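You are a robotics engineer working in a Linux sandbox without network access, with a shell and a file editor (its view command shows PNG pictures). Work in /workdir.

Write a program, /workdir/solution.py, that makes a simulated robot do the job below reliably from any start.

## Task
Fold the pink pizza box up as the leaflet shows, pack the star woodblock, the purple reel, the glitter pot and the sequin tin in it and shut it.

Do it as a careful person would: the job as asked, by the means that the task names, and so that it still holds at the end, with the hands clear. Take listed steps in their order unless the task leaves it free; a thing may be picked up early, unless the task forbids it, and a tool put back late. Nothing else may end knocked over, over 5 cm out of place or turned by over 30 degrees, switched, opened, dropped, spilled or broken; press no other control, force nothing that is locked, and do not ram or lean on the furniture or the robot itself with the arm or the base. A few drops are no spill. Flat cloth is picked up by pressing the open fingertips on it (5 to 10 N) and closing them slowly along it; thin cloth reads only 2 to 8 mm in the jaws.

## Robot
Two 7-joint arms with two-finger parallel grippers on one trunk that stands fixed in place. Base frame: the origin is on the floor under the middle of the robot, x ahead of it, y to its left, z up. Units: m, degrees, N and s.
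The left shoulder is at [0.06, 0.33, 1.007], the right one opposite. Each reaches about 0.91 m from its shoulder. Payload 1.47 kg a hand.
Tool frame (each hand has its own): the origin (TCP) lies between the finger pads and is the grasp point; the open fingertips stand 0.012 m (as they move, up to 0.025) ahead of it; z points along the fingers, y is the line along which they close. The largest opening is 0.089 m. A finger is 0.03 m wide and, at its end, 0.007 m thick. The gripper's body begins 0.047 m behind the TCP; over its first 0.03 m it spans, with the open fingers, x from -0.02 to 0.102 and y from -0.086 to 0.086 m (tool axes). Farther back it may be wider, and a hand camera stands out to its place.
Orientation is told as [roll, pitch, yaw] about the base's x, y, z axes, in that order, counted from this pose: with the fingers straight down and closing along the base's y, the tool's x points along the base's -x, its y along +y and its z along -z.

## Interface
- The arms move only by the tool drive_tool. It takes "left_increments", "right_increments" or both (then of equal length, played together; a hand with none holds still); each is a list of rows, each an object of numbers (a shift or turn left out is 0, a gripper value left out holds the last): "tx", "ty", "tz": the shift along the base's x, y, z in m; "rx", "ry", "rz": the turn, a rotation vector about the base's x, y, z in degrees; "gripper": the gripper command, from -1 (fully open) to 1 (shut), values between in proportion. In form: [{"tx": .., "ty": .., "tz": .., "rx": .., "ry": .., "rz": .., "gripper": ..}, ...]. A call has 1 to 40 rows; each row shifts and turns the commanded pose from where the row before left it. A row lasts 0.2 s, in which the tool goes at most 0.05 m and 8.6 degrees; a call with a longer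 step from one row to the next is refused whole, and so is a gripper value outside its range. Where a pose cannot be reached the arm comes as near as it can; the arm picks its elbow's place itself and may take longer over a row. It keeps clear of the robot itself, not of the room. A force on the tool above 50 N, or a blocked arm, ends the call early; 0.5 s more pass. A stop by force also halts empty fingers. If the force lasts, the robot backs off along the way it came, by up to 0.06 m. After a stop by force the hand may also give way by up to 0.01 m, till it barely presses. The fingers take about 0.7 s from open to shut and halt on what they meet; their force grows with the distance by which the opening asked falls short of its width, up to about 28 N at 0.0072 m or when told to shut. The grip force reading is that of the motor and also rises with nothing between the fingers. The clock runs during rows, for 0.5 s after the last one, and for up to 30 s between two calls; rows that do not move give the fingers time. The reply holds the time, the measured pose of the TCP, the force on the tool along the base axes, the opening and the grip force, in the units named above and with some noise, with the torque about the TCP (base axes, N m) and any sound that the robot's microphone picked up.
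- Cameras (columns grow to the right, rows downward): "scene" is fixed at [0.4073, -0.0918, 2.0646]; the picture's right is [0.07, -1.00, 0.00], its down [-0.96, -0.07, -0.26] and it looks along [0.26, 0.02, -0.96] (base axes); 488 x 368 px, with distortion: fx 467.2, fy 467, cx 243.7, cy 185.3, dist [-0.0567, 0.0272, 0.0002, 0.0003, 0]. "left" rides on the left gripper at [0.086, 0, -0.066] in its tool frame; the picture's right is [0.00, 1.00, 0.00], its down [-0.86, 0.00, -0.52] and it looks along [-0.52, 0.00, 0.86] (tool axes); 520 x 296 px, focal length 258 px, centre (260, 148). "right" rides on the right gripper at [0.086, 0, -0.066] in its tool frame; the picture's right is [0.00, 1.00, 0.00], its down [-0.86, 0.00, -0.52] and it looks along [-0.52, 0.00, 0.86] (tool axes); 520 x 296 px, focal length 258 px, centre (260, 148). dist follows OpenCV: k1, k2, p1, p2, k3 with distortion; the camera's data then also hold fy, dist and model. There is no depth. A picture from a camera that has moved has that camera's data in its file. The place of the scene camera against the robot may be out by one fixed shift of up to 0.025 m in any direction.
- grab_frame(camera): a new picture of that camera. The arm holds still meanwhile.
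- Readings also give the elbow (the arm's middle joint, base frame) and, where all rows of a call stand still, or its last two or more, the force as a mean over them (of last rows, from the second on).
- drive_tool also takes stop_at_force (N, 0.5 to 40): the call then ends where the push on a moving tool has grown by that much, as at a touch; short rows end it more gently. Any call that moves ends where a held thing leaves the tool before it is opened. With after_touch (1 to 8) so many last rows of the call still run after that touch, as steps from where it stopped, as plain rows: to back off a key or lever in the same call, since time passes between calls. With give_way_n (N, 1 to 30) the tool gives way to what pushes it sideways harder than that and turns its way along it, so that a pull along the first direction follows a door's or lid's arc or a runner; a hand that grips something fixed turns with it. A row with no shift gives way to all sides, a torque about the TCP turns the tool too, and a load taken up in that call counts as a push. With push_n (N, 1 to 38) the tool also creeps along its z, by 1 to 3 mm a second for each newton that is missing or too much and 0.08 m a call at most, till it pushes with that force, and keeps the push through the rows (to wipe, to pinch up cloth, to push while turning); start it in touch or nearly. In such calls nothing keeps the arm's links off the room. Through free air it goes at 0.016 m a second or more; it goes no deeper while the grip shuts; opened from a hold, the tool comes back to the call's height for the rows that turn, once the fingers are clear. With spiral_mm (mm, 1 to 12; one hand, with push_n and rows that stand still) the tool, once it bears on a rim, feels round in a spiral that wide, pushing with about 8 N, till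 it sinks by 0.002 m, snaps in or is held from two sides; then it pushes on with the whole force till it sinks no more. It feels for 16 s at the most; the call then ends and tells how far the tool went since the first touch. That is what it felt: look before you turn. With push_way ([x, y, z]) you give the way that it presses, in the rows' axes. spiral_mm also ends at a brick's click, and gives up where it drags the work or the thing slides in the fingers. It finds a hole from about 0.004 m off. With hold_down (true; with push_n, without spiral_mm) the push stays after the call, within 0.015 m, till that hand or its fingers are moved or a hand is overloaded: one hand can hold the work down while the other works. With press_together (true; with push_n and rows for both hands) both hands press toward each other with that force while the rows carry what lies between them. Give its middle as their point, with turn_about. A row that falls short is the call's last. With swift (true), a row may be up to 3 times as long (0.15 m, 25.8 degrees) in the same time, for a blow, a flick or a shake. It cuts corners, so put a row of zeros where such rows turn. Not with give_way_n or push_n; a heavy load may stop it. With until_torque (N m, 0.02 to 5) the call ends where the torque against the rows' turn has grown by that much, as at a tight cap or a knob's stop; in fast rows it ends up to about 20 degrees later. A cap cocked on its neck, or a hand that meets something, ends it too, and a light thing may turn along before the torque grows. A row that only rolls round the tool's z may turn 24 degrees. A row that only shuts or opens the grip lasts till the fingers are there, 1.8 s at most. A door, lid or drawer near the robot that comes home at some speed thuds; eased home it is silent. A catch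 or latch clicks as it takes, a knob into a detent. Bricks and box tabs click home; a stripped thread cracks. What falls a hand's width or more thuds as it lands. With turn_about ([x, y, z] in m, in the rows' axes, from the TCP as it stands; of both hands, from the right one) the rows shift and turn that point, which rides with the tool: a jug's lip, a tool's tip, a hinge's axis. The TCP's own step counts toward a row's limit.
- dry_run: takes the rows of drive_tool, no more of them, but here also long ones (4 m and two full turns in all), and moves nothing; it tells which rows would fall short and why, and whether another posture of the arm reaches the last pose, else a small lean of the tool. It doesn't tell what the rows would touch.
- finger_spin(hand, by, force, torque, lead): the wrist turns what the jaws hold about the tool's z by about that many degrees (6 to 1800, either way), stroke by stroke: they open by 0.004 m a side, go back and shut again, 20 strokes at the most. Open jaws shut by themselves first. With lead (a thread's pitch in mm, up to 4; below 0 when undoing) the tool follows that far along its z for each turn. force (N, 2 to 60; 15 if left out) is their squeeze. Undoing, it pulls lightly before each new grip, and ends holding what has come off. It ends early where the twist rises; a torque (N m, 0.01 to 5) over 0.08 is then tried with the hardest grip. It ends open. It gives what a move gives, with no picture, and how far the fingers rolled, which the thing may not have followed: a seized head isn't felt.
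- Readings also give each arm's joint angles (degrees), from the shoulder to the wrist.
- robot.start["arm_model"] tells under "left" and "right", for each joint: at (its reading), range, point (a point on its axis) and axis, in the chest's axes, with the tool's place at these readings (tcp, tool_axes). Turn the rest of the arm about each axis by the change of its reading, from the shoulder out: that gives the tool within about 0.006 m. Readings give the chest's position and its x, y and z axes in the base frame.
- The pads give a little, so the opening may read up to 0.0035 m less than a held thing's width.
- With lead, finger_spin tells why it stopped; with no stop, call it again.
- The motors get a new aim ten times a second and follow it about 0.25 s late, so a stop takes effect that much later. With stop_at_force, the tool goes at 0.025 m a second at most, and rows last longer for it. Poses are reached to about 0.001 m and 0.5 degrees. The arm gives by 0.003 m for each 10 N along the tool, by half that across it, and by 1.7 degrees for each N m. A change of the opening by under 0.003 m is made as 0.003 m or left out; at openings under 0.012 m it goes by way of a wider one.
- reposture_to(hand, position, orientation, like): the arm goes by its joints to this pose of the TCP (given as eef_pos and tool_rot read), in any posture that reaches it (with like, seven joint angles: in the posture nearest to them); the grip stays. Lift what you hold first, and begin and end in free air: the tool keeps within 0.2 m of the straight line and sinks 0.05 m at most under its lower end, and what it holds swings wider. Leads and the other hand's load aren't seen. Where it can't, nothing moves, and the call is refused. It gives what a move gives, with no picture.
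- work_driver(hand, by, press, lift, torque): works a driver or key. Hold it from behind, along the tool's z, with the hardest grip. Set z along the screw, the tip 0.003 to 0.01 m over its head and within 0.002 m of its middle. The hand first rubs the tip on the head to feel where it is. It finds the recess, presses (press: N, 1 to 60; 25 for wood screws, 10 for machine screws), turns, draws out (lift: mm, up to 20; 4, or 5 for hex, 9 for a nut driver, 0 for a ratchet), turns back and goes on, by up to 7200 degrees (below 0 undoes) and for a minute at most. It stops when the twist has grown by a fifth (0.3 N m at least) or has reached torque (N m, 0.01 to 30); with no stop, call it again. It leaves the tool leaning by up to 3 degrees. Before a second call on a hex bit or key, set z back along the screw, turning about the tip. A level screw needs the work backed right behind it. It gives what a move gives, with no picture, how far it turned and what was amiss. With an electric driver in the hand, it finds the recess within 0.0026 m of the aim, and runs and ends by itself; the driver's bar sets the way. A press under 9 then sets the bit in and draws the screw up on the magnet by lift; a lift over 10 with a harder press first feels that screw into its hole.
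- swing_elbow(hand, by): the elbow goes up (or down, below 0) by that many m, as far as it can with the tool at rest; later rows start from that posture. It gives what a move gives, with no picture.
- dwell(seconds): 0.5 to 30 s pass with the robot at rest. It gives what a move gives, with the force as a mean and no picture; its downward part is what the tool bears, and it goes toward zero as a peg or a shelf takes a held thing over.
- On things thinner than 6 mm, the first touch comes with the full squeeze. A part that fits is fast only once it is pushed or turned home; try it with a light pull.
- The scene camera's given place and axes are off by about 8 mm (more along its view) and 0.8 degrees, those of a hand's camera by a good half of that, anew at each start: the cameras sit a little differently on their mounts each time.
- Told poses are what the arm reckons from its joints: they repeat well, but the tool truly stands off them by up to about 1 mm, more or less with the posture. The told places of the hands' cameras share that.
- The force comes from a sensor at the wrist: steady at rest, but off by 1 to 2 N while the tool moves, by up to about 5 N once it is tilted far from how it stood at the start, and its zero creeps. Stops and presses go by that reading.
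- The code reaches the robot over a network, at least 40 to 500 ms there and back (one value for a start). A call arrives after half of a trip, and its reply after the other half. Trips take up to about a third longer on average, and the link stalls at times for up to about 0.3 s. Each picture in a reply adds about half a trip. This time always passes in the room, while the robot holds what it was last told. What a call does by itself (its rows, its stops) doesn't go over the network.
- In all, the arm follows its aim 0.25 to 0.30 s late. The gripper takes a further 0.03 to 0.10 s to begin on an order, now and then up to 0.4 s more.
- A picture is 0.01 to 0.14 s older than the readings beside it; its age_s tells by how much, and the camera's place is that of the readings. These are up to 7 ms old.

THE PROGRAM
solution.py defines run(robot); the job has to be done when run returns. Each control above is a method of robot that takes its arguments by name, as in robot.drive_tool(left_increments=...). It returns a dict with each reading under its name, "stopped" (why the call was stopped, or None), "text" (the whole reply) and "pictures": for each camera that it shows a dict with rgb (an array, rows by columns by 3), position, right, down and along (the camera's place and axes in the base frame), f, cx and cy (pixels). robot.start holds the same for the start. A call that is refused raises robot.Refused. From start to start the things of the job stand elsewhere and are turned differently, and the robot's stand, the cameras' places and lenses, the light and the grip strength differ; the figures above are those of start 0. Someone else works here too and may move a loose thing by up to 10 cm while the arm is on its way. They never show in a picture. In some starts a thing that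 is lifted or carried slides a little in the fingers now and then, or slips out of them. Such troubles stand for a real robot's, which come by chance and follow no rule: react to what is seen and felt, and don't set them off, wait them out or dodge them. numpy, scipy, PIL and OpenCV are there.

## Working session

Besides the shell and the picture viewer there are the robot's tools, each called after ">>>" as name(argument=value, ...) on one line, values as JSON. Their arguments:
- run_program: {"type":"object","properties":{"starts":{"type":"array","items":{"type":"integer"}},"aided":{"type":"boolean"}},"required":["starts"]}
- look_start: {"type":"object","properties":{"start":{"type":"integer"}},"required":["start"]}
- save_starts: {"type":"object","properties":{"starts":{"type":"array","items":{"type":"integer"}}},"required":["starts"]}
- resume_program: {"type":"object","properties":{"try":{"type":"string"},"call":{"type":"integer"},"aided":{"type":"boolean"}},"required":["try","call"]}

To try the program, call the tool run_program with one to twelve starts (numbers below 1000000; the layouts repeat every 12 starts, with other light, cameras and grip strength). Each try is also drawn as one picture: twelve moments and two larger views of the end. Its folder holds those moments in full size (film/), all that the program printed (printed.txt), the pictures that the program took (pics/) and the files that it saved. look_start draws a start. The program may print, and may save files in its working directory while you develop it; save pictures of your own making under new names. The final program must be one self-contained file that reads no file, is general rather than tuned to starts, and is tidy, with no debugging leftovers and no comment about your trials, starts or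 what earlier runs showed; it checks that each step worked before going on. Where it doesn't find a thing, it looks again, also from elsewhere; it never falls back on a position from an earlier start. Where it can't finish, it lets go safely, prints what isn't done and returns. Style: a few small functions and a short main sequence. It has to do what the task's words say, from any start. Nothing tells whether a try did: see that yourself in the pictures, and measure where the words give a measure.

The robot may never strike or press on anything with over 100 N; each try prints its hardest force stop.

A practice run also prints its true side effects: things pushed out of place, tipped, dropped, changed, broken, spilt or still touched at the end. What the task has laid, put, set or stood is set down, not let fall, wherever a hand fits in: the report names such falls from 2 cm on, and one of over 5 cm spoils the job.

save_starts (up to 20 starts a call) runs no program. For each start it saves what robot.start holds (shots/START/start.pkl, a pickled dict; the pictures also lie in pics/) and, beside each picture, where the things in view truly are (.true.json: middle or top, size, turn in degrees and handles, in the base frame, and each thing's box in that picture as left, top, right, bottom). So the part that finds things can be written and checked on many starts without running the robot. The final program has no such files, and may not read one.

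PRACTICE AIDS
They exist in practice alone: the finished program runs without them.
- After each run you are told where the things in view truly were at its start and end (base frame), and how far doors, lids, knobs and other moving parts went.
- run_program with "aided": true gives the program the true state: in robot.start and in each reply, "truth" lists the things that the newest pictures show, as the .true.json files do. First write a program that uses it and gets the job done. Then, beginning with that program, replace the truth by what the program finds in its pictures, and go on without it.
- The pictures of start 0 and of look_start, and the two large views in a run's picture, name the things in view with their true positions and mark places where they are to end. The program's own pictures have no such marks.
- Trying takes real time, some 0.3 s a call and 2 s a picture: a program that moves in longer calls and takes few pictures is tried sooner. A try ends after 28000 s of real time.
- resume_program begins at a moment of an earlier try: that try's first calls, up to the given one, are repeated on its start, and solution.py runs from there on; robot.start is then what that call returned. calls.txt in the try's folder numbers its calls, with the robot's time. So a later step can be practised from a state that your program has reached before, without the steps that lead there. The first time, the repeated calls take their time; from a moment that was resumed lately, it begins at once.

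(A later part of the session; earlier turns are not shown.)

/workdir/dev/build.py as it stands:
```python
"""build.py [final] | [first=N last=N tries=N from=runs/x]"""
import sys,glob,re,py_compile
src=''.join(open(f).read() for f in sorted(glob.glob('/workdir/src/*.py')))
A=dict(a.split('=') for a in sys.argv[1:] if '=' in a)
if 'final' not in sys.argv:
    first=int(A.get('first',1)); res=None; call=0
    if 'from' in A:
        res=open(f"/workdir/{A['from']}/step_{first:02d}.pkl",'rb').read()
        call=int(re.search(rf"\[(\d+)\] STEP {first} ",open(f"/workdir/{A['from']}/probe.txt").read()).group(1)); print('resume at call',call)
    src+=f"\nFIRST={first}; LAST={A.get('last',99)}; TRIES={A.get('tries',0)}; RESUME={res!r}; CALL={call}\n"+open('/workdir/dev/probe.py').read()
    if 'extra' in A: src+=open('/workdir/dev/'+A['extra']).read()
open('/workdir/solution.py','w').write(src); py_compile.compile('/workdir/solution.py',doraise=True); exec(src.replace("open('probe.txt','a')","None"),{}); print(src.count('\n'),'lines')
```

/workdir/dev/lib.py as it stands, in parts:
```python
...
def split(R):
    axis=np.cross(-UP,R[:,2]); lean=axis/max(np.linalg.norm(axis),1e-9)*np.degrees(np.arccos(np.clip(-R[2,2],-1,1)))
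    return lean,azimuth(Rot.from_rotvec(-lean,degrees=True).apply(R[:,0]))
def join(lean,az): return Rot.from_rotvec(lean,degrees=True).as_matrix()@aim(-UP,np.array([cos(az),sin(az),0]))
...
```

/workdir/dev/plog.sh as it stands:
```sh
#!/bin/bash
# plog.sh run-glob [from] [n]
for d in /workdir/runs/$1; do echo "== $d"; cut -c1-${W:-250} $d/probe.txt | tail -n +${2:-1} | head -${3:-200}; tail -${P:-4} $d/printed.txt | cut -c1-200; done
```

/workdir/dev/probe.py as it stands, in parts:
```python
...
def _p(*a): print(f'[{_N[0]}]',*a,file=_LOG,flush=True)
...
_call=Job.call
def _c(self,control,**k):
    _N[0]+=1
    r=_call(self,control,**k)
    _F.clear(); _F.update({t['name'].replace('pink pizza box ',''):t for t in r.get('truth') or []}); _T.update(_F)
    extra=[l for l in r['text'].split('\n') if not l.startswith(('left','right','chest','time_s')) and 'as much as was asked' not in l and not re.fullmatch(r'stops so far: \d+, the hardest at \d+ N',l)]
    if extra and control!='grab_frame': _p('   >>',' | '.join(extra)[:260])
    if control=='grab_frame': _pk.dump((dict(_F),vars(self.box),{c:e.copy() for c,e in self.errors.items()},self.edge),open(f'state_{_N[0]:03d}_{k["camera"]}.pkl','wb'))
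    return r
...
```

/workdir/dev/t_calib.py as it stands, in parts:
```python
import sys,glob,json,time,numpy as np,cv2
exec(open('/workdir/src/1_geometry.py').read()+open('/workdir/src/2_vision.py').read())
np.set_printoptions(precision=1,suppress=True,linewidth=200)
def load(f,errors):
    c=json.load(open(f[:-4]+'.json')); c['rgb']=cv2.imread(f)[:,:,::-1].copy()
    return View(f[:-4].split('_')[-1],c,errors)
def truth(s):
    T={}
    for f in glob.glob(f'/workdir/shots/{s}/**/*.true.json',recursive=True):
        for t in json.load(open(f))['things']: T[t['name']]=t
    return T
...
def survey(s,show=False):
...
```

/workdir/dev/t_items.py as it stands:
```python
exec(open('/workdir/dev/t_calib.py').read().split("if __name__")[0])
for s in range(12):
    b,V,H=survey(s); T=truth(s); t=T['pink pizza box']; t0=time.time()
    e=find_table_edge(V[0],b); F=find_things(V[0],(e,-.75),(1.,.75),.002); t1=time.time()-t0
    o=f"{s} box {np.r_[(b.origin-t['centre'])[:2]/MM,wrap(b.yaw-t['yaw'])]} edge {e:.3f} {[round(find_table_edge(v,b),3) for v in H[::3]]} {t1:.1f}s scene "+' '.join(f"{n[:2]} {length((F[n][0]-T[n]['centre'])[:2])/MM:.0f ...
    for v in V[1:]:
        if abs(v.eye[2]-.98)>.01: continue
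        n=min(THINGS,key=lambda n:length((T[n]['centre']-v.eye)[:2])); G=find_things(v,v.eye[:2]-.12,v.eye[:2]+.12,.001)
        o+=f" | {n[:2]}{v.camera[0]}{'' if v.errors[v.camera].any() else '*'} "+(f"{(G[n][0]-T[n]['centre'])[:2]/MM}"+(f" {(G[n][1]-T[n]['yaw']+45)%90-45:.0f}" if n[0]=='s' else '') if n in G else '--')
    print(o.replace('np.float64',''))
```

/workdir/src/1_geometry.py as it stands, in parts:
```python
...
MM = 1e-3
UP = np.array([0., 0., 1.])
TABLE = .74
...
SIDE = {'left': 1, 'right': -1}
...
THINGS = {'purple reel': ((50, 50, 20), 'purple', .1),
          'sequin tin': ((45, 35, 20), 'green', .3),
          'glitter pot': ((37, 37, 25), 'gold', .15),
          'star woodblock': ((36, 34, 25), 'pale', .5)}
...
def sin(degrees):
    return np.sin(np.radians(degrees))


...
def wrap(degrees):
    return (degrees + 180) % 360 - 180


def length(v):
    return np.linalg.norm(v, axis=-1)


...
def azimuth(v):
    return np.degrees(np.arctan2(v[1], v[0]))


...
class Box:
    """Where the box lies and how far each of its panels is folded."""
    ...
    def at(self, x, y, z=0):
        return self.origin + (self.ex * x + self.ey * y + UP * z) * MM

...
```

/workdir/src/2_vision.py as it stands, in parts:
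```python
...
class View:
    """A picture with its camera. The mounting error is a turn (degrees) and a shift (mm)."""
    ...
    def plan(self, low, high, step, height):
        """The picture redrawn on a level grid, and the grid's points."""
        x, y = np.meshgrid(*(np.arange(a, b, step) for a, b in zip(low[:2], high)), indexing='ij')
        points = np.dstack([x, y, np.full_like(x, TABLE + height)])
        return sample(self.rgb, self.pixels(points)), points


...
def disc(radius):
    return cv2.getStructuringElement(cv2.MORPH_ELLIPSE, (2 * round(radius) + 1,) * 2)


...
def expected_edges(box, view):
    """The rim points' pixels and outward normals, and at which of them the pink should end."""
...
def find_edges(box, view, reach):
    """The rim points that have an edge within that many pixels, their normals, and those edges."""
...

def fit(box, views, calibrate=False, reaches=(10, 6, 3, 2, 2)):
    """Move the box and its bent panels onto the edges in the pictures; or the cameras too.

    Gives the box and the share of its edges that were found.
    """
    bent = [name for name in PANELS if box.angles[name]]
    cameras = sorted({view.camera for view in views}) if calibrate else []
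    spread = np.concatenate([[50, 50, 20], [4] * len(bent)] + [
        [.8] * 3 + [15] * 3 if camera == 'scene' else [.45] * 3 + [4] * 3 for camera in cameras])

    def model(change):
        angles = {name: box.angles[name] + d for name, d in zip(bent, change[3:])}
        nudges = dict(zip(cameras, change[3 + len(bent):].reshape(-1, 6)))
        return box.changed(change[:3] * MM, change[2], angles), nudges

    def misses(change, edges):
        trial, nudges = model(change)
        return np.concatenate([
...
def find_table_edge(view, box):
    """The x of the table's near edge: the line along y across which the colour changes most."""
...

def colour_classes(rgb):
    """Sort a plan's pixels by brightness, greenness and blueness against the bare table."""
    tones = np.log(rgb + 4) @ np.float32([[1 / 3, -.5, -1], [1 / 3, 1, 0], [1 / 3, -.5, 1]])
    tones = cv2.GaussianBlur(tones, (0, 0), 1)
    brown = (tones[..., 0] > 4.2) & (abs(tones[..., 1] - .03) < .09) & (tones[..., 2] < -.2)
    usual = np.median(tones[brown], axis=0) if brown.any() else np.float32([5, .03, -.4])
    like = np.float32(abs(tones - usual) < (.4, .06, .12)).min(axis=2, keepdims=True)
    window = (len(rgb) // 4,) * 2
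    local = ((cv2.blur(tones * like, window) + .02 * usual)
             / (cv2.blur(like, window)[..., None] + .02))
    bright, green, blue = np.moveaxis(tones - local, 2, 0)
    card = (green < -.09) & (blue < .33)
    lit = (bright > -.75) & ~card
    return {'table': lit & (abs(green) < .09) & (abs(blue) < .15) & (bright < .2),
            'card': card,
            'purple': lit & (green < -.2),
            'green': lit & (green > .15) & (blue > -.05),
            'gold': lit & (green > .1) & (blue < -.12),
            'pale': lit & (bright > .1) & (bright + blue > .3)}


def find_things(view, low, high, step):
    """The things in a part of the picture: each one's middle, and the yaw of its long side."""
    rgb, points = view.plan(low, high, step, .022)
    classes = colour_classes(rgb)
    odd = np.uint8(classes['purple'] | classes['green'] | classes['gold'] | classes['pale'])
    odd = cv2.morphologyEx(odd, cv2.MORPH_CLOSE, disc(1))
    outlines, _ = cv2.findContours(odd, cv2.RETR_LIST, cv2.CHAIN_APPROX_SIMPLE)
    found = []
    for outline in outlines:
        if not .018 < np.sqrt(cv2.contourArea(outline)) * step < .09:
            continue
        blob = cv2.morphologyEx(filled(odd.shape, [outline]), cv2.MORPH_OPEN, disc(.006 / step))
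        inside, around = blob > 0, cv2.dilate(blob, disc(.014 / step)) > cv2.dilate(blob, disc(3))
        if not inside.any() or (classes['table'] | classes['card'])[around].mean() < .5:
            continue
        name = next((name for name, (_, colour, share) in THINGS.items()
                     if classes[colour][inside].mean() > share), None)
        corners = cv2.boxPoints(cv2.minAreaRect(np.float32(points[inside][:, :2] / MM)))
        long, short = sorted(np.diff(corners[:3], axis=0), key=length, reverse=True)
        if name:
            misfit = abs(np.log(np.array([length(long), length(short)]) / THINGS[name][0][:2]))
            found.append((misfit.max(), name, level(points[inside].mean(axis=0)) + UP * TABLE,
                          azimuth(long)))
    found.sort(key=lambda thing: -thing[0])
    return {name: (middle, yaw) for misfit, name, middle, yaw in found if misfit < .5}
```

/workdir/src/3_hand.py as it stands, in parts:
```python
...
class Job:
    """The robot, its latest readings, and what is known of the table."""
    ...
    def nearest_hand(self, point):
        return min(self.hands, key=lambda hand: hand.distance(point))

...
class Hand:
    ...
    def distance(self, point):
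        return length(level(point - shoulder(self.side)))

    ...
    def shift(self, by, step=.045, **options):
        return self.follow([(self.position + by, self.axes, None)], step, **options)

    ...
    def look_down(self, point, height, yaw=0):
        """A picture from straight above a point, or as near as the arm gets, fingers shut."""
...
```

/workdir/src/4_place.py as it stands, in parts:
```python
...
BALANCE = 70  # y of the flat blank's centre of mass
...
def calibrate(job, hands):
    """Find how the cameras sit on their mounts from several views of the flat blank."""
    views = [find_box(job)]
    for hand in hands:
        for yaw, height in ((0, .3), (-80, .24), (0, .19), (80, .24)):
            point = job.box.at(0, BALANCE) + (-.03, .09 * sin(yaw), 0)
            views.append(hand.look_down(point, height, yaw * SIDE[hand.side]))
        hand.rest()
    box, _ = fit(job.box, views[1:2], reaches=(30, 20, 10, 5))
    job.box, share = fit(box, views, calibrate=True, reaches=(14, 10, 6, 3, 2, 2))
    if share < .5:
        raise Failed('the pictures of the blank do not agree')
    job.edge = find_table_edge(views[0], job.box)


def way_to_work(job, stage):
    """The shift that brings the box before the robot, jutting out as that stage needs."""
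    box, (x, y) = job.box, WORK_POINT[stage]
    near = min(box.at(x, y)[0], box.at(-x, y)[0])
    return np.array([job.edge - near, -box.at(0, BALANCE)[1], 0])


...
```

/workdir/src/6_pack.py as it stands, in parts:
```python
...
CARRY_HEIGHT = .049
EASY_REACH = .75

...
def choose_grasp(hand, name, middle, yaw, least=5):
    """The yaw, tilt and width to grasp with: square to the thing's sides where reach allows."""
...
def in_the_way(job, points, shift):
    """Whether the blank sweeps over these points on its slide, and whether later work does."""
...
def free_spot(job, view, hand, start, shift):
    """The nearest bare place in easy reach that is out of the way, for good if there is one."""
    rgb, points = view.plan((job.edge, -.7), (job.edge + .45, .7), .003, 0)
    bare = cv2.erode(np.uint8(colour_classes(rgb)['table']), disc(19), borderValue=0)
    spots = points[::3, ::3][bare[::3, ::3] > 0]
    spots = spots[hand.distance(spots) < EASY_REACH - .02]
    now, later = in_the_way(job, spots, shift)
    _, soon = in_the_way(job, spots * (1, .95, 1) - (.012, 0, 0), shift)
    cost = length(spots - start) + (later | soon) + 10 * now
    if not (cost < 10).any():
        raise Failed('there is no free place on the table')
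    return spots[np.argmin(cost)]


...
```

View /workdir/a.png

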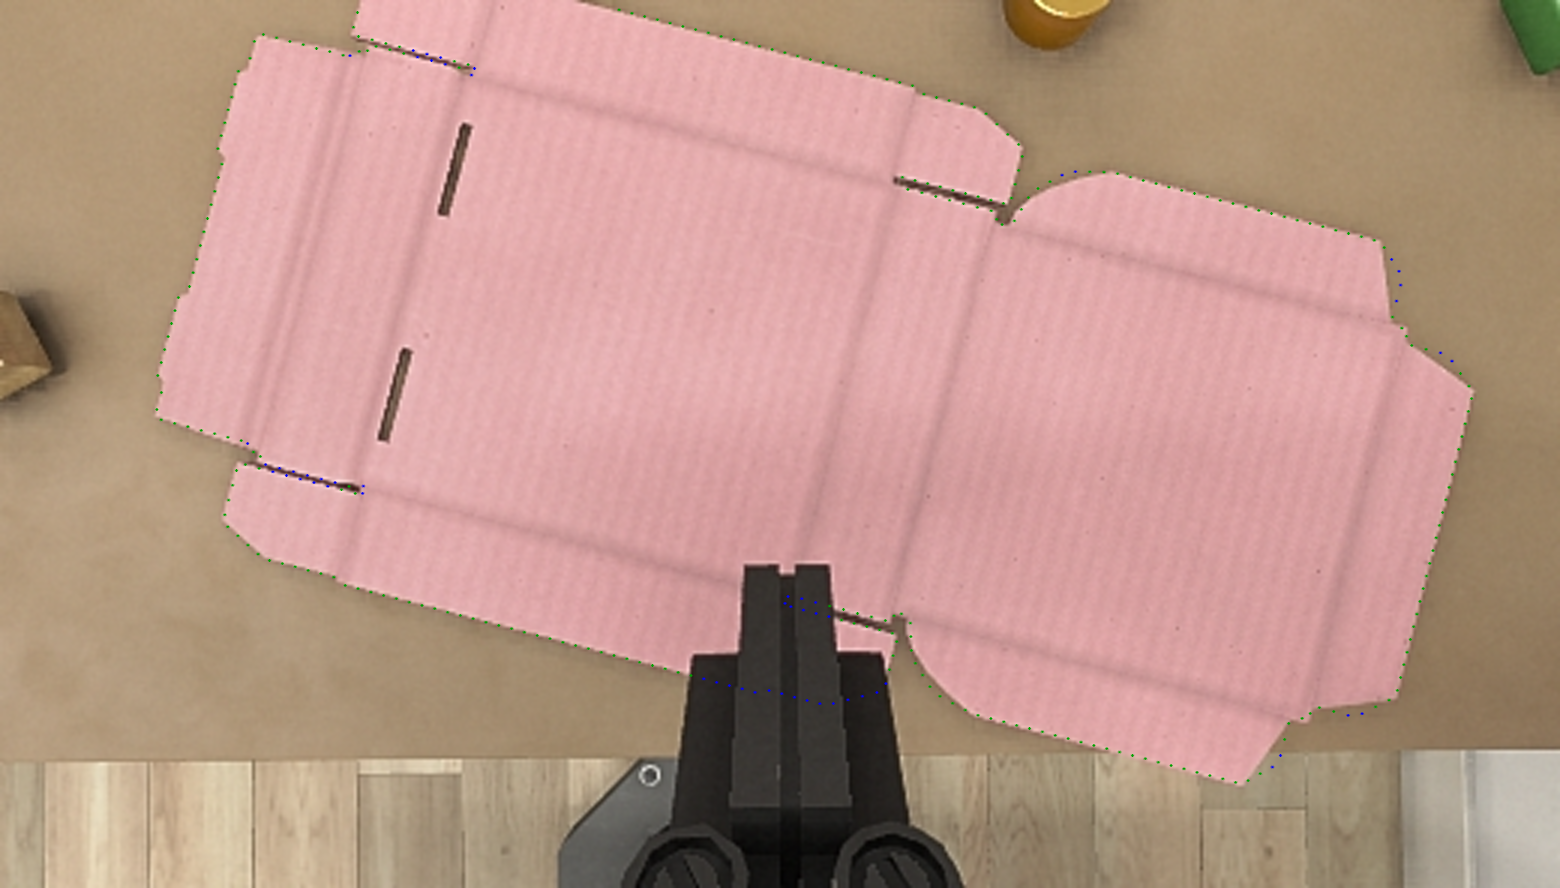

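```bash
cd /workdir; cat > dev/off.py <<'E'
import sys,glob,json,time,pickle,numpy as np,cv2
exec(''.join(open(f).read() for f in sorted(glob.glob('/workdir/src/*.py'))))
np.set_printoptions(precision=1,suppress=True,linewidth=200)
def shots(run):
    run=glob.glob('/workdir/runs/'+run)[0]
    S=sorted(glob.glob(run+'/state_*.pkl'),key=lambda f:int(f.split('_')[-2])); P=sorted([f for f in glob.glob(run+'/pics/*.png') if '/000_' not in f],key=lambda f:int(f.split('/')[-1].split('_')[0]))
    P=P[-len(S):]; out={}
    for s,f in zip(S,P):
        T,b,errors,edge=pickle.load(open(s,'rb')); c=json.load(open(f[:-4]+'.json')); c['rgb']=cv2.imread(f)[:,:,::-1].copy()
        v=View(f[:-4].split('_')[-1],c,errors); assert v.camera in s
        v.T,v.box,v.edge=T,Box(b['origin'],b['yaw'],b['mirror'],b['angles']),edge; out[int(s.split('_')[-2])]=v
    return out
def draw(box,v,sc=2,reach=2):
    im=cv2.resize(v.rgb[:,:,::-1].astype(np.uint8),None,fx=sc,fy=sc,interpolation=cv2.INTER_CUBIC)
    if box is None: return im
    px,n,e=expected_edges(box,v); f=find_edges(box,v,reach)[0]
    for p,k in zip(px[e],f[e]): cv2.circle(im,tuple(np.round(((p+.5)*sc-.5)*8).astype(int).tolist()),8,(0,160,0) if k else (255,0,0),-1,cv2.LINE_AA,3)
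    return im
def sheet(ims,cols,name='a.png'):
    h=max(i.shape[0] for i in ims); w=max(i.shape[1] for i in ims); W=np.zeros((h*((len(ims)+cols-1)//cols),w*cols,3),np.uint8)
    for k,i in enumerate(ims): W[k//cols*h:k//cols*h+i.shape[0],k%cols*w:k%cols*w+i.shape[1]]=i
    cv2.imwrite('/workdir/'+name,W)
if __name__=='__main__' and len(sys.argv)>2:
    V=shots(sys.argv[1]); ks=[max(k for k in V if k<=int(a)) for a in sys.argv[2].split(',')]; print(ks); sc=float(sys.argv[3]) if len(sys.argv)>3 else 1
    sheet([draw(V[k].box if len(sys.argv)>4 else None,V[k],sc) for k in ks],min(len(ks),3 if sc<=1.2 else 2))
E
python3 dev/off.py 037* 231,252,348,395,402,403
```

```text
[231, 252, 348, 395, 400, 403]
```

View /workdir/a.png

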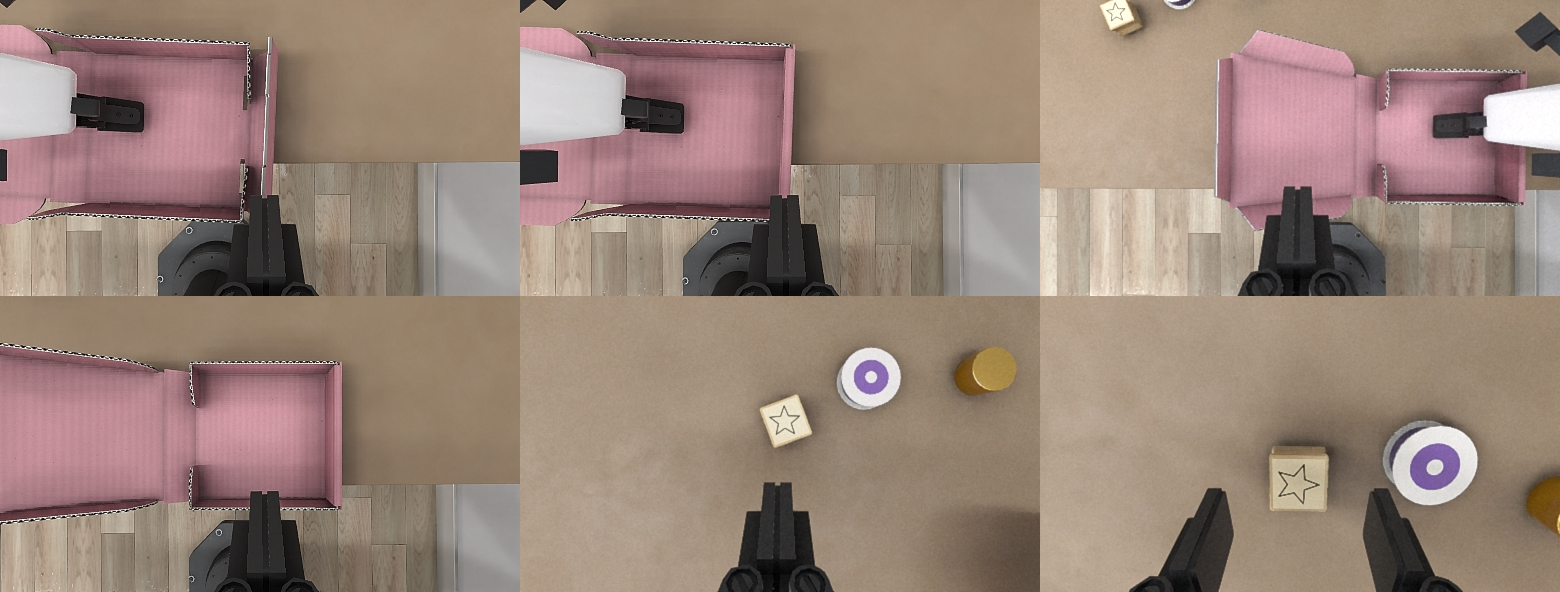

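```bash
cd /workdir; python3 - <<'E'
s=open('src/2_vision.py').read()
s=s.replace('''    spread = np.concatenate([[50, 50, 20], [4] * len(bent)] + [
        [.8] * 3 + [15] * 3 if camera == 'scene' else [.45] * 3 + [4] * 3 for camera in cameras])
''','''    spread = np.concatenate([[50, 50, 20], [4] * len(bent)] + [
        np.repeat((.5, 12) if camera == 'scene' else (.3, 4), 3) / POSE_NOISE for camera in cameras])
''')
s=s.replace("def fit(box, views,","POSE_NOISE = 6  # px; the arm's own error shifts all the edges of a picture alike\n\n\ndef fit(box, views,")
open('src/2_vision.py','w').write(s)
E
cat > dev/t2.py <<'E'
exec(open('/workdir/dev/off.py').read().split("if __name__")[0])
exec(open('/workdir/dev/t_calib.py').read().split("np.set_print")[1].split('\n',1)[1].split("if __name__")[0])
def true_box(T):
    t=T['pink pizza box']; P=[];Q=[]
    b=Box(np.array(t['centre']),t['yaw'])
    for n,y in (('inner wall',-149.5),('wall top',-128),('front wall',-105.75),('back wall',105.75),('lid',206.5),('lid flap',303),('',0)):
        k=[k for k in T if k in (('pink pizza box '+n).strip(),n)]
        if k: P.append(y*MM); Q.append(T[k[0]]['centre'][:2])
    A=np.polyfit(P,Q,1); return Box(np.r_[(A[1]+t['centre'][:2])/2,0],azimuth(A[0])-90)
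V=shots('037*'); ks=[k for k in V if 36<k<=74]; print(ks)
for POSE_NOISE in (1,3,6,10):
    E=[]
    for s in range(12):
        if s==4: continue
        b,_,H=survey(s); t=true_box(truth(s)); E.append(np.r_[(b.origin-t.origin)[:2]/MM,wrap(b.yaw-t.yaw)*10])
    errors={c:np.zeros(6) for c in ('scene','left','right')}; W=[V[k] for k in ks[-9:]]
    for v in W: v.errors=errors
    b,_=fit(W[-1].box,W[1:2],reaches=(30,20,10,5)); b,q=fit(b,W,True,(14,10,6,3,2,2)); T={}
    for v in W: T.update(v.T)
    t=true_box(T)
    print(POSE_NOISE,'rms mm,mm,0.1deg',np.sqrt(np.mean(np.square(E),0)),'max',np.abs(E).max(0),'run',np.r_[(b.origin-t.origin)[:2]/MM,wrap(b.yaw-t.yaw)*10],errors['left'],errors['right'])
v=V[403]; m=np.array([.714,.363,.74]); rgb,pts=v.plan(m-.1,m+.1,.001,.022)
tones=np.log(rgb+4)@np.float32([[1/3,-.5,-1],[1/3,1,0],[1/3,-.5,1]]); print(np.median(tones[85:115,85:115].reshape(-1,3),0)*100,np.median(tones[120:170,60:130].reshape(-1,3),0)*100)
E
python3 dev/t2.py
```

```text
[37, 40, 45, 48, 55, 59, 63, 67]
1 rms mm,mm,0.1deg [0.7 1.1 3.2] max [1.3 2.1 6.8] run [-0.6 -0.5  7.4] [ 0.2 -0.3 -0.8  0.3 -2.3 -0.7] [ 0.1 -0.4 -0.3  0.1 -4.5  0.7]
3 rms mm,mm,0.1deg [0.8 1.1 2.9] max [1.5 2.1 5.1] run [-0.2 -1.   3.6] [ 0.2 -0.3 -0.4  0.6 -2.6 -0.7] [ 0.1 -0.2  0.1 -1.2 -4.4  0.6]
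6 rms mm,mm,0.1deg [0.9 1.1 3.1] max [1.7 2.2 4.9] run [-0.2 -1.3  2.7] [ 0.1 -0.1 -0.2  0.  -2.7 -0.8] [ 0.1 -0.1  0.1 -1.8 -4.1  0.6]
10 rms mm,mm,0.1deg [1.  1.2 3.1] max [1.9 2.3 5.1] run [-0.4 -1.6  2.3] [ 0.1 -0.1 -0.1 -0.3 -2.5 -0.6] [ 0.1 -0.1  0.1 -1.8 -3.7  0.6]
[519.6   5.1 -23.9] [476.9   1.2 -28.8]
```

```bash
cd /workdir; python3 - <<'E'
s=open('src/2_vision.py').read()
s=s.replace("POSE_NOISE = 6 ","POSE_NOISE = 4 ")
s=s.replace("def colour_classes(rgb):","def colour_classes(rgb, step):").replace("window = (len(rgb) // 4,) * 2","window = (round(.12 / step),) * 2").replace("classes = colour_classes(rgb)","classes = colour_classes(rgb, step)")
open('src/2_vision.py','w').write(s)
s=open('src/6_pack.py').read()
s=s.replace("colour_classes(rgb)","colour_classes(rgb, .003)")
open('src/6_pack.py','w').write(s)
s=open('src/4_place.py').read()
s=s.replace('''        for yaw, height in ((0, .3), (-80, .24), (0, .19), (80, .24)):
            point = job.box.at(0, BALANCE) + (-.03, .09 * sin(yaw), 0)
            views.append(hand.look_down(point, height, yaw * SIDE[hand.side]))
''','''        for yaw, y, height in ((0, .14, .3), (85, .08, .22), (-85, -.08, .22), (0, -.14, .24)):
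            point = job.box.at(0, BALANCE) + (-.02, y * SIDE[hand.side], 0)
            views.append(hand.look_down(point, height, yaw * SIDE[hand.side]))
''')
open('src/4_place.py','w').write(s)
E
cat > dev/t3.py <<'E'
exec(open('/workdir/dev/off.py').read().split("if __name__")[0])
V=shots('037*')
for k in (400,403):
    m=np.array([.714,.363,.74]); print(find_things(V[k],m-.1,m+.1,.001))
E
python3 dev/t3.py; python3 dev/t_items.py | cut -c1-170 | grep -c -- '--'; python3 dev/build.py tries=2 first=19 from=runs/037_start1; grep -n "" runs/037_start1/calls.txt | sed -n '388,391p'
```

```text
{'purple reel': (array([0.8, 0.3, 0.7]), np.float32(-26.565052)), 'star woodblock': (array([0.7, 0.4, 0.7]), np.float32(25.016853))}
{'purple reel': (array([0.8, 0.3, 0.7]), np.float32(90.0))}
2
resume at call 389
1389 lines
388:388 852.2 s grab_frame
389:389 856.0 s reposture_to
390:390 856.2 s grab_frame
391:391 860.0 s drive_tool
```

```bash
cd /workdir; python3 dev/t_items.py | cut -c1-200 | grep -- '--'; cat > dev/t3.py <<'E'
exec(open('/workdir/dev/off.py').read().split("if __name__")[0])
def classes_im(v,lo,hi,step,h=.022):
    rgb,p=v.plan(lo,hi,step,h); C=colour_classes(rgb,step); im=np.zeros(rgb.shape,np.uint8)
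    for k,c in dict(table=(60,90,120),card=(180,150,250),pale=(255,255,255),gold=(0,200,255),green=(0,255,0),purple=(200,0,150)).items(): im[C[k]]=c
    return np.hstack([rgb[::-1,::-1,::-1].astype(np.uint8),im[::-1,::-1]])
if __name__=='__main__':
    V=shots('037*'); m=np.array([.714,.363,.74])
    sheet([cv2.resize(classes_im(V[403],m-.1,m+.1,.001),None,fx=1.5,fy=1.5),classes_im(V[390],(.48,-.8),(1.03,.8),.002)],1)
E
python3 dev/t3.py
```

```text
3 box [-1.2 -1.1 -0.1] edge 0.481 [(0.479), (0.478)] 0.1s scene pu 2 se 5 gl 1 st 3 | pul [-0.3 -0.8] | gll -- | stl [-0.9 -0.5] 0 | ser [-1.2 -0.4] -0
4 box [ 0.3 -0.   0.4] edge 0.478 [(0.479)] 0.1s scene pu 3 se -- gl 5 st 4 | pul* [3.5 2.6] | stl* [4.4 2.4] 1 | glr [ 0.7 -0.7] | ser [-0.   0.3] 0Traceback (most recent call last):
  File "/workdir/dev/t3.py", line 8, in <module>
    sheet([cv2.resize(classes_im(V[403],m-.1,m+.1,.001),None,fx=1.5,fy=1.5),classes_im(V[390],(.48,-.8),(1.03,.8),.002)],1)
                                                                                       ~^^^^^
KeyError: 390
```

View /workdir/a.png

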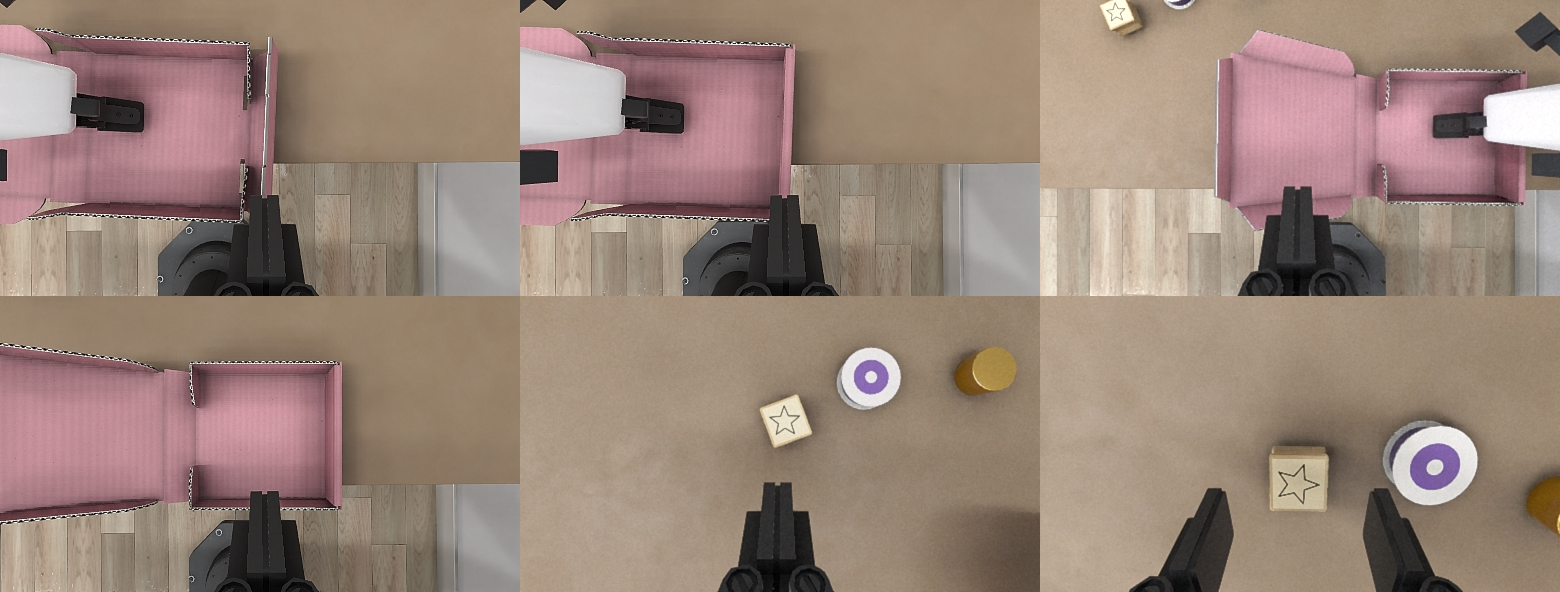

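```bash
cd /workdir; cat >> dev/t3.py <<'E'
E
python3 - <<'E'
exec(open('/workdir/dev/t3.py').read().split("if __name__=='__main__':\n    V=")[0])
exec(open('/workdir/dev/t_calib.py').read().split("np.set_print")[1].split('\n',1)[1].split("if __name__")[0])
V=shots('037*'); m=np.array([.714,.363,.74]); k=min(k for k in V if k>389)
b,W,H=survey(3); c=np.array(truth(3)['glitter pot']['centre']); w=min(W[1:],key=lambda v:length((v.eye-c)[:2]))
a=np.hstack([classes_im(V[403],m-.1,m+.1005,.001)[:200,:400],classes_im(w,c-.1,c+.1005,.001)[:200,:400]])
sheet([cv2.resize(a,None,fx=2,fy=2),classes_im(V[k],(.48,-.8),(1.03,.8),.002)],1)
rgb,p=w.plan(c-.02,c+.02,.004,.024); print(rgb[5].astype(int).tolist(),np.median(w.rgb.reshape(-1,3),0))
E
```

```text
[[177, 148, 102], [254, 254, 180], [254, 254, 188], [252, 253, 188], [254, 254, 189], [255, 255, 189], [254, 254, 190], [254, 254, 190], [255, 255, 191], [255, 255, 184]] [242. 209. 174.]
```

View /workdir/a.png

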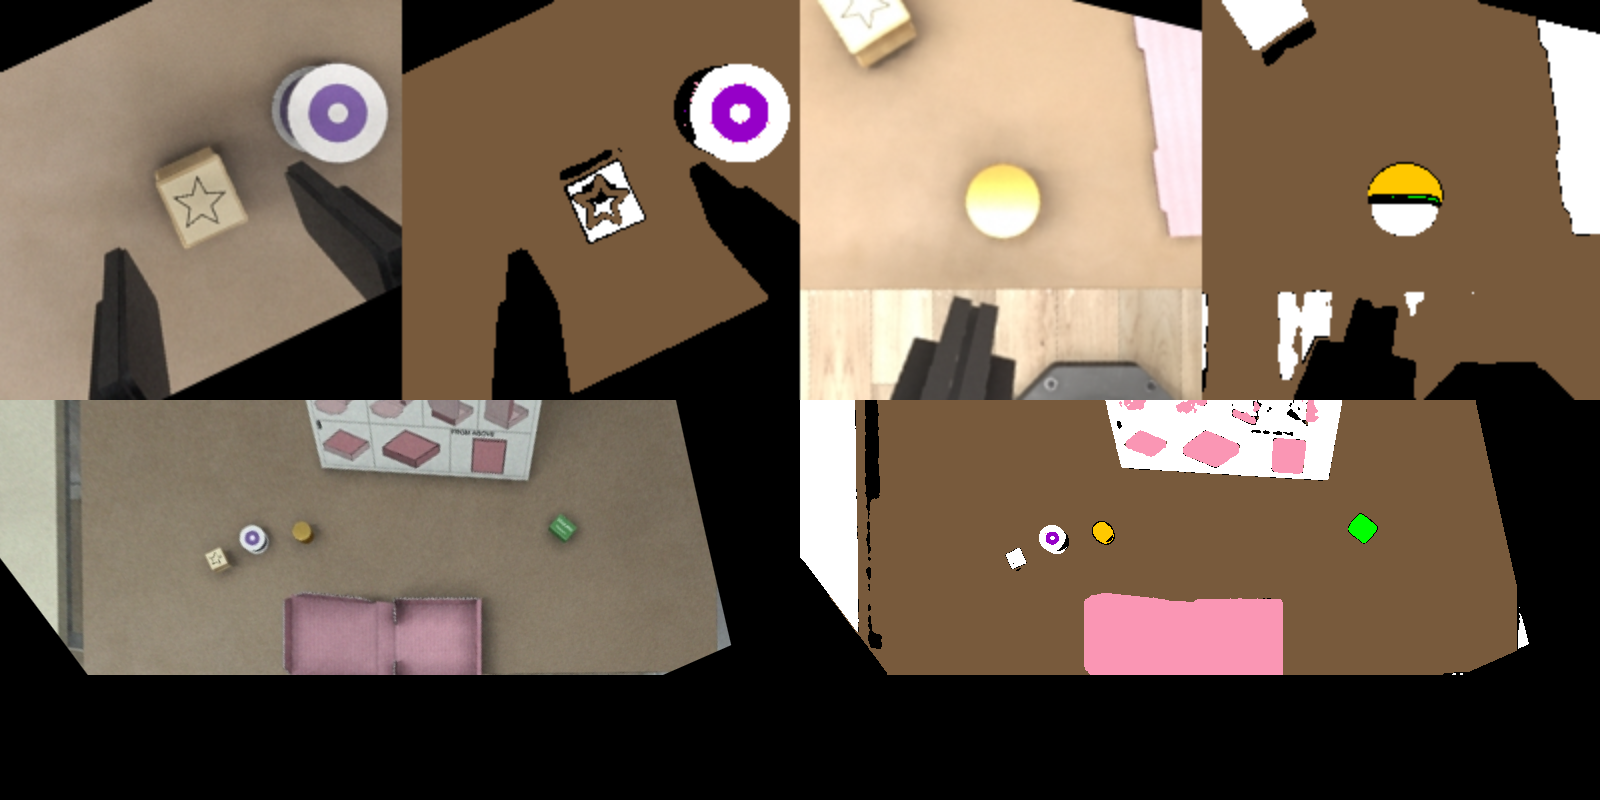

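```bash
cd /workdir; python3 - <<'E'
s=open('src/2_vision.py').read()
s=s.replace("card = (green < -.09) & (blue < .33)","card = (green < -.06) & (blue < .33)")
s=s.replace("""    return {'table': lit & (abs(green) < .09) & (abs(blue) < .15) & (bright < .2),
""","""    even = cv2.morphologyEx(tones, cv2.MORPH_GRADIENT, disc(2)).max(axis=2) < .13
    return {'table': lit & (abs(green) < .09) & (abs(blue) < .15) & (bright < .2),
            'even': even,
""")
s=s.replace("""'gold': lit & (green > .1) & (blue < -.12),""","""'gold': lit & (green > .1) & (blue < .05),""")
s=s.replace("odd = cv2.morphologyEx(odd, cv2.MORPH_CLOSE, disc(1))","odd = cv2.morphologyEx(odd, cv2.MORPH_CLOSE, disc(.003 / step))")
s=s.replace("""'green': lit & (green > .15) & (blue > -.05),""","""'green': lit & (green > .15) & (blue > .05) & (bright < .2),""")
open('src/2_vision.py','w').write(s)
s=open('src/6_pack.py').read()
s=s.replace("""    bare = cv2.erode(np.uint8(colour_classes(rgb, .003)['table']), disc(19), borderValue=0)
""","""    classes = colour_classes(rgb, .003)
    bare = cv2.erode(np.uint8(classes['table'] & classes['even']), disc(17), borderValue=0)
""")
open('src/6_pack.py','w').write(s)
E
python3 dev/t_items.py | cut -c1-200 | grep -- '--'; cat > dev/t4.py <<'E'
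exec(open('/workdir/dev/off.py').read().split("if __name__")[0])
exec(open('/workdir/dev/t_calib.py').read().split("np.set_print")[1].split('\n',1)[1].split("if __name__")[0])
V=shots('037*'); m=np.array([.714,.363,.74]); print(list(find_things(V[403],m-.1,m+.1,.001)))
class R: start={h+'_opening':.08 for h in SIDE}
ims=[]
for s in range(12):
    b,W,H=survey(s); job=Job(R); job.box=b; job.edge=find_table_edge(W[0],b); v=W[0]; shift=way_to_work(job,'side'); T=truth(s)
    rgb,pts=v.plan((job.edge,-.7),(job.edge+.45,.7),.003,0); C=colour_classes(rgb,.003)
    bare=cv2.erode(np.uint8(C['table']&C['even']),disc(17),borderValue=0)>0
    now,later=(x.reshape(bare.shape) for x in in_the_way(job,pts.reshape(-1,3),shift))
    reach=np.minimum(*(h.distance(pts) for h in job.hands))<EASY_REACH-.02
    im=rgb.copy(); im[bare&reach&~now&~later]=(0,255,0); im[bare&reach&~now&later]=(0,150,255); im[bare&reach&now&~later]=(200,200,0); o=[]
    for n in THINGS:
        c=np.array(T[n]['centre']); a,l=in_the_way(job,c[None],shift); h=job.nearest_hand(c)
        o.append(f"{n[:2]} {h.side[0]}{h.distance(c):.2f}{'N'*int(a[0])}{'L'*int(l[0])} t{choose_grasp(h,n,c*(1,1,0)+UP*TABLE,T[n]['yaw'])[1]}"+(f"/{(choose_grasp(h,n,c*(1,1,0)+UP*TABLE,T[n]['yaw'])[0]-T[n]['yaw']+45)%90-45:.0f}" if n[0]=='s' else ''))
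    print(s,shift[:2]/MM,' | '.join(o)); ims.append(im[::-1,::-1,::-1].astype(np.uint8))
sheet(ims,3)
E
python3 dev/t4.py
```

```text
4 box [ 0.3 -0.   0.4] edge 0.478 [(0.479)] 0.1s scene pu 3 se -- gl 5 st 4 | pul* [3.5 2.6] | stl* [4.4 2.4] 1 | glr [ 0.4 -0.4] | ser [-0.1  0.3] 0
['star woodblock', 'purple reel']
0 [-53.1 151.1] pu l0.65NL t5 | se r0.84 t35/0 | gl l0.56NL t5 | st l0.78L t20/0
1 [-80.6   1.9] pu l0.70 t5 | se r0.71 t5/0 | gl l0.80 t20 | st l0.65 t5/0
2 [-75.1  80.4] pu l0.85 t40 | se r0.70 t5/0 | gl r0.73 t5 | st l0.59NL t5/0
3 [-48.5 100.4] pu l0.66 t5 | se r0.75 t10/0 | gl l0.48NL t5 | st l0.57 t5/0
4 [-78.9 264.5] pu l0.83 t35 | se r0.70 t5/0 | gl r0.77 t15 | st l0.60NL t5/0
5 [-82.4 113.9] pu l0.63NL t5 | se r0.77 t15/0 | gl l0.52NL t5 | st l0.51NL t5/0
6 [-57.7 160.8] pu l0.72 t5 | se r0.75 t15/0 | gl l0.76L t10 | st l0.84 t35/0
7 [-34.1 330.4] pu r0.87 t50 | se r0.72 t5/0 | gl l0.72NL t5 | st r0.79 t25/0
8 [-89.7 227.5] pu l0.50NL t5 | se r0.81 t25/0 | gl l0.71L t5 | st r0.81 t30/0
9 [-82.8  48. ] pu l0.69 t5 | se r0.74 t10/0 | gl r0.77 t15 | st l0.79 t20/0
10 [-88.7  38.3] pu l0.55NL t5 | se r0.77 t15/0 | gl l0.63 t5 | st l0.71 t5/0
11 [-73.1  -5.2] pu l0.79 t20 | se r0.72 t5/0 | gl r0.75L t10 | st l0.64 t5/0
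```

View /workdir/a.png

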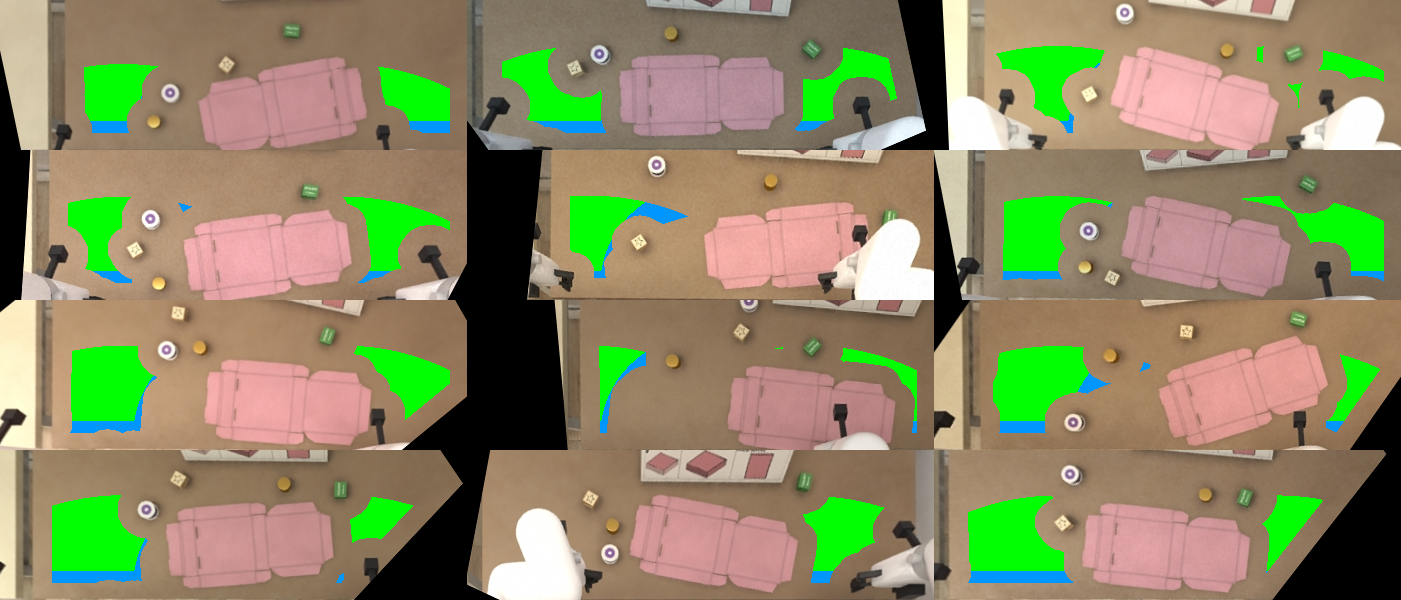

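```bash
cd /workdir; python3 - <<'E'
s=open('src/6_pack.py').read()
s=s.replace("EASY_REACH = .75","EASY_REACH = .78").replace("EASY_REACH - .02","EASY_REACH - .04")
open('src/6_pack.py','w').write(s)
s=open('dev/probe.py').read()
s=s.replace("""    _N[0]+=1
    r=_call(self,control,**k)
""","""    try: r=_call(self,control,**k)
    except Failed as e: _p('   >>',str(e)[:200]); raise
    _N[0]+=1
""")
open('dev/probe.py','w').write(s)
E
python3 dev/build.py tries=2 first=19 from=runs/037_start1; sed -i 's/CALL=389/CALL=388/' solution.py
```

```text
resume at call 389
1393 lines
```

>>> resume_program(try="037_start1", call=388, aided=true)

```text
start 1: the program ran to its end; ended at 901 s after 30 calls; force stops 0; side effects: none; picture: runs/038_start1/film.png
truly, at the start (base frame, m): pink pizza box middle [0.639, 0.068, 0.741], turned -179.0 degrees; star woodblock middle [0.714, 0.363, 0.752], turned -156.0 degrees; pink pizza box inside top [0.639, 0.066, 0.743], turned -179.0 degrees; purple reel middle [0.757, 0.292, 0.75], turned -75.0 degrees; glitter pot middle [0.816, 0.082, 0.752], turned -32.0 degrees; sequin tin middle [0.772, -0.332, 0.75], turned -131.0 degrees; pink pizza box inner wall middle [0.636, 0.218, 0.741], turned to 0.0 degrees (shut 90.0, open 0.0); pink pizza box wall top middle [0.636, 0.196, 0.741], turned to 0.0 degrees (shut 90.0, open 0.0); pink pizza box front wall middle [0.637, 0.174, 0.741], turned to -0.0 degrees (shut 90.0, open 0.0); pink pizza box right front ear middle [0.536, 0.173, 0.741], turned to 0.0 degrees (shut 90.0, open 0.0); pink pizza box right back ear middle [0.541, -0.039, 0.741], turned to 0.0 degrees (shut 90.0, open 0.0); pink pizza box left front ear middle [0.737, 0.177, 0.741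], turned to 0.0 degrees (shut 90.0, open 0.0); pink pizza box right lid wing middle [0.552, -0.143, 0.741], turned to 0.0 degrees (shut 90.0, open 0.0); pink pizza box right side middle [0.538, 0.066, 0.741], turned to 0.0 degrees (shut 90.0, open 0.0); pink pizza box lid middle [0.643, -0.138, 0.741], turned to 0.0 degrees (shut 90.0, open 0.0); pink pizza box back wall middle [0.641, -0.038, 0.741], turned to -0.0 degrees (shut 90.0, open 0.0)
truly, at the end (base frame, m): pink pizza box middle [0.542, -0.076, 0.741], turned -1.0 degrees; star woodblock middle [0.714, 0.363, 0.752], turned -156.0 degrees; pink pizza box inside top [0.542, -0.075, 0.743], turned -1.0 degrees; purple reel middle [0.757, 0.292, 0.75], turned -75.0 degrees; glitter pot middle [0.768, 0.192, 0.752], turned -24.0 degrees; sequin tin middle [0.772, -0.332, 0.75], turned -131.0 degrees; pink pizza box lid flap middle [0.546, 0.191, 0.847], turned to 55.7 degrees (shut 90.0, open 0.0); pink pizza box left lid wing middle [0.467, 0.114, 0.81], turned to 88.2 degrees (shut 90.0, open 0.0); pink pizza box wall top middle [0.541, -0.16, 0.78], turned to 81.9 degrees (shut 90.0, open 0.0); pink pizza box front wall middle [0.54, -0.163, 0.761], turned to 89.2 degrees (shut 90.0, open 0.0); pink pizza box inner wall middle [0.541, -0.156, 0.762], turned to 96.9 degrees (shut 90.0, open 0.0); pink pizza box lid middle [0.545, 0.117, 0.796], turned to -0.6 degrees (shut 90.0, open 0.0); pink pizza box left side middle [0.46, -0.075, 0.761], turned to 88.3 degrees (shut 90.0, open 0.0)
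truly, parts that move: pink pizza box inner wall turns from 90 (shut) to 0 (open) degrees: 0 at the start, 0 to 109.8 on the way, 96.9 at the end; pink pizza box wall top turns from 90 (shut) to 0 (open) degrees: 0 at the start, 0 to 97.8 on the way, 81.9 at the end; pink pizza box front wall turns from 90 (shut) to 0 (open) degrees: -0 at the start, -0 to 90.9 on the way, 89.2 at the end; pink pizza box right front ear turns from 90 (shut) to 0 (open) degrees: 0 at the start, -36.9 to 164.2 on the way, 89.5 at the end; pink pizza box right back ear turns from 90 (shut) to 0 (open) degrees: 0 at the start, -36.9 to 172 on the way, 91.9 at the end; pink pizza box left front ear turns from 90 (shut) to 0 (open) degrees: 0 at the start, -27.9 to 164.3 on the way, 89.5 at the end; pink pizza box right lid wing turns from 90 (shut) to 0 (open) degrees: 0 at the start, -0.5 to 164.8 on the way, 86.8 at the end; pink pizza box right side turns from 90 (shut) to 0 (open) degrees: 0 at the start, 0 to 148.2 on the way, 88.3 at the end
packing the star woodblock: the star woodblock has been moved
packing the star woodblock: the star woodblock has been moved
Not done: packing the star woodblock, and what comes after it.
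```

```bash
cd /workdir; P=0 W=170 dev/plog.sh 038*
```

```text
== /workdir/runs/038_start1
[388] STEP 19 packing the star woodblock ['star woodblock'] t=850
[394]   inspect q0.66 [542.4 -77.1] -0.0 err [ 0.4 -1.1  1. ] fw=89/89 top=81/82 in=95/97 bw=28/28 flap=61 Ls=88/88 Lfe=100/90 Lbe=88/87 Lw=89/88 Rs=90/88 Rfe=87/90 Rbe=9
[401] !!!! the star woodblock has been moved [[12.4, 37.4, -16.2, 96.1, 5.9, 34.2, 21.3]]
[408]   inspect q0.68 [542.3 -77.4] -0.1 err [ 0.3 -1.4  0.9] fw=89/89 top=82/82 in=95/97 bw=28/28 flap=62 Ls=89/88 Lfe=100 Lbe=87/87 Lw=89/88 Rs=89/88 Rfe=86 Rbe=92/92 R
[416] !!!! the star woodblock has been moved [[12.8, 37.4, -16.5, 96.3, 5.3, 33.9, 23.5]]
```

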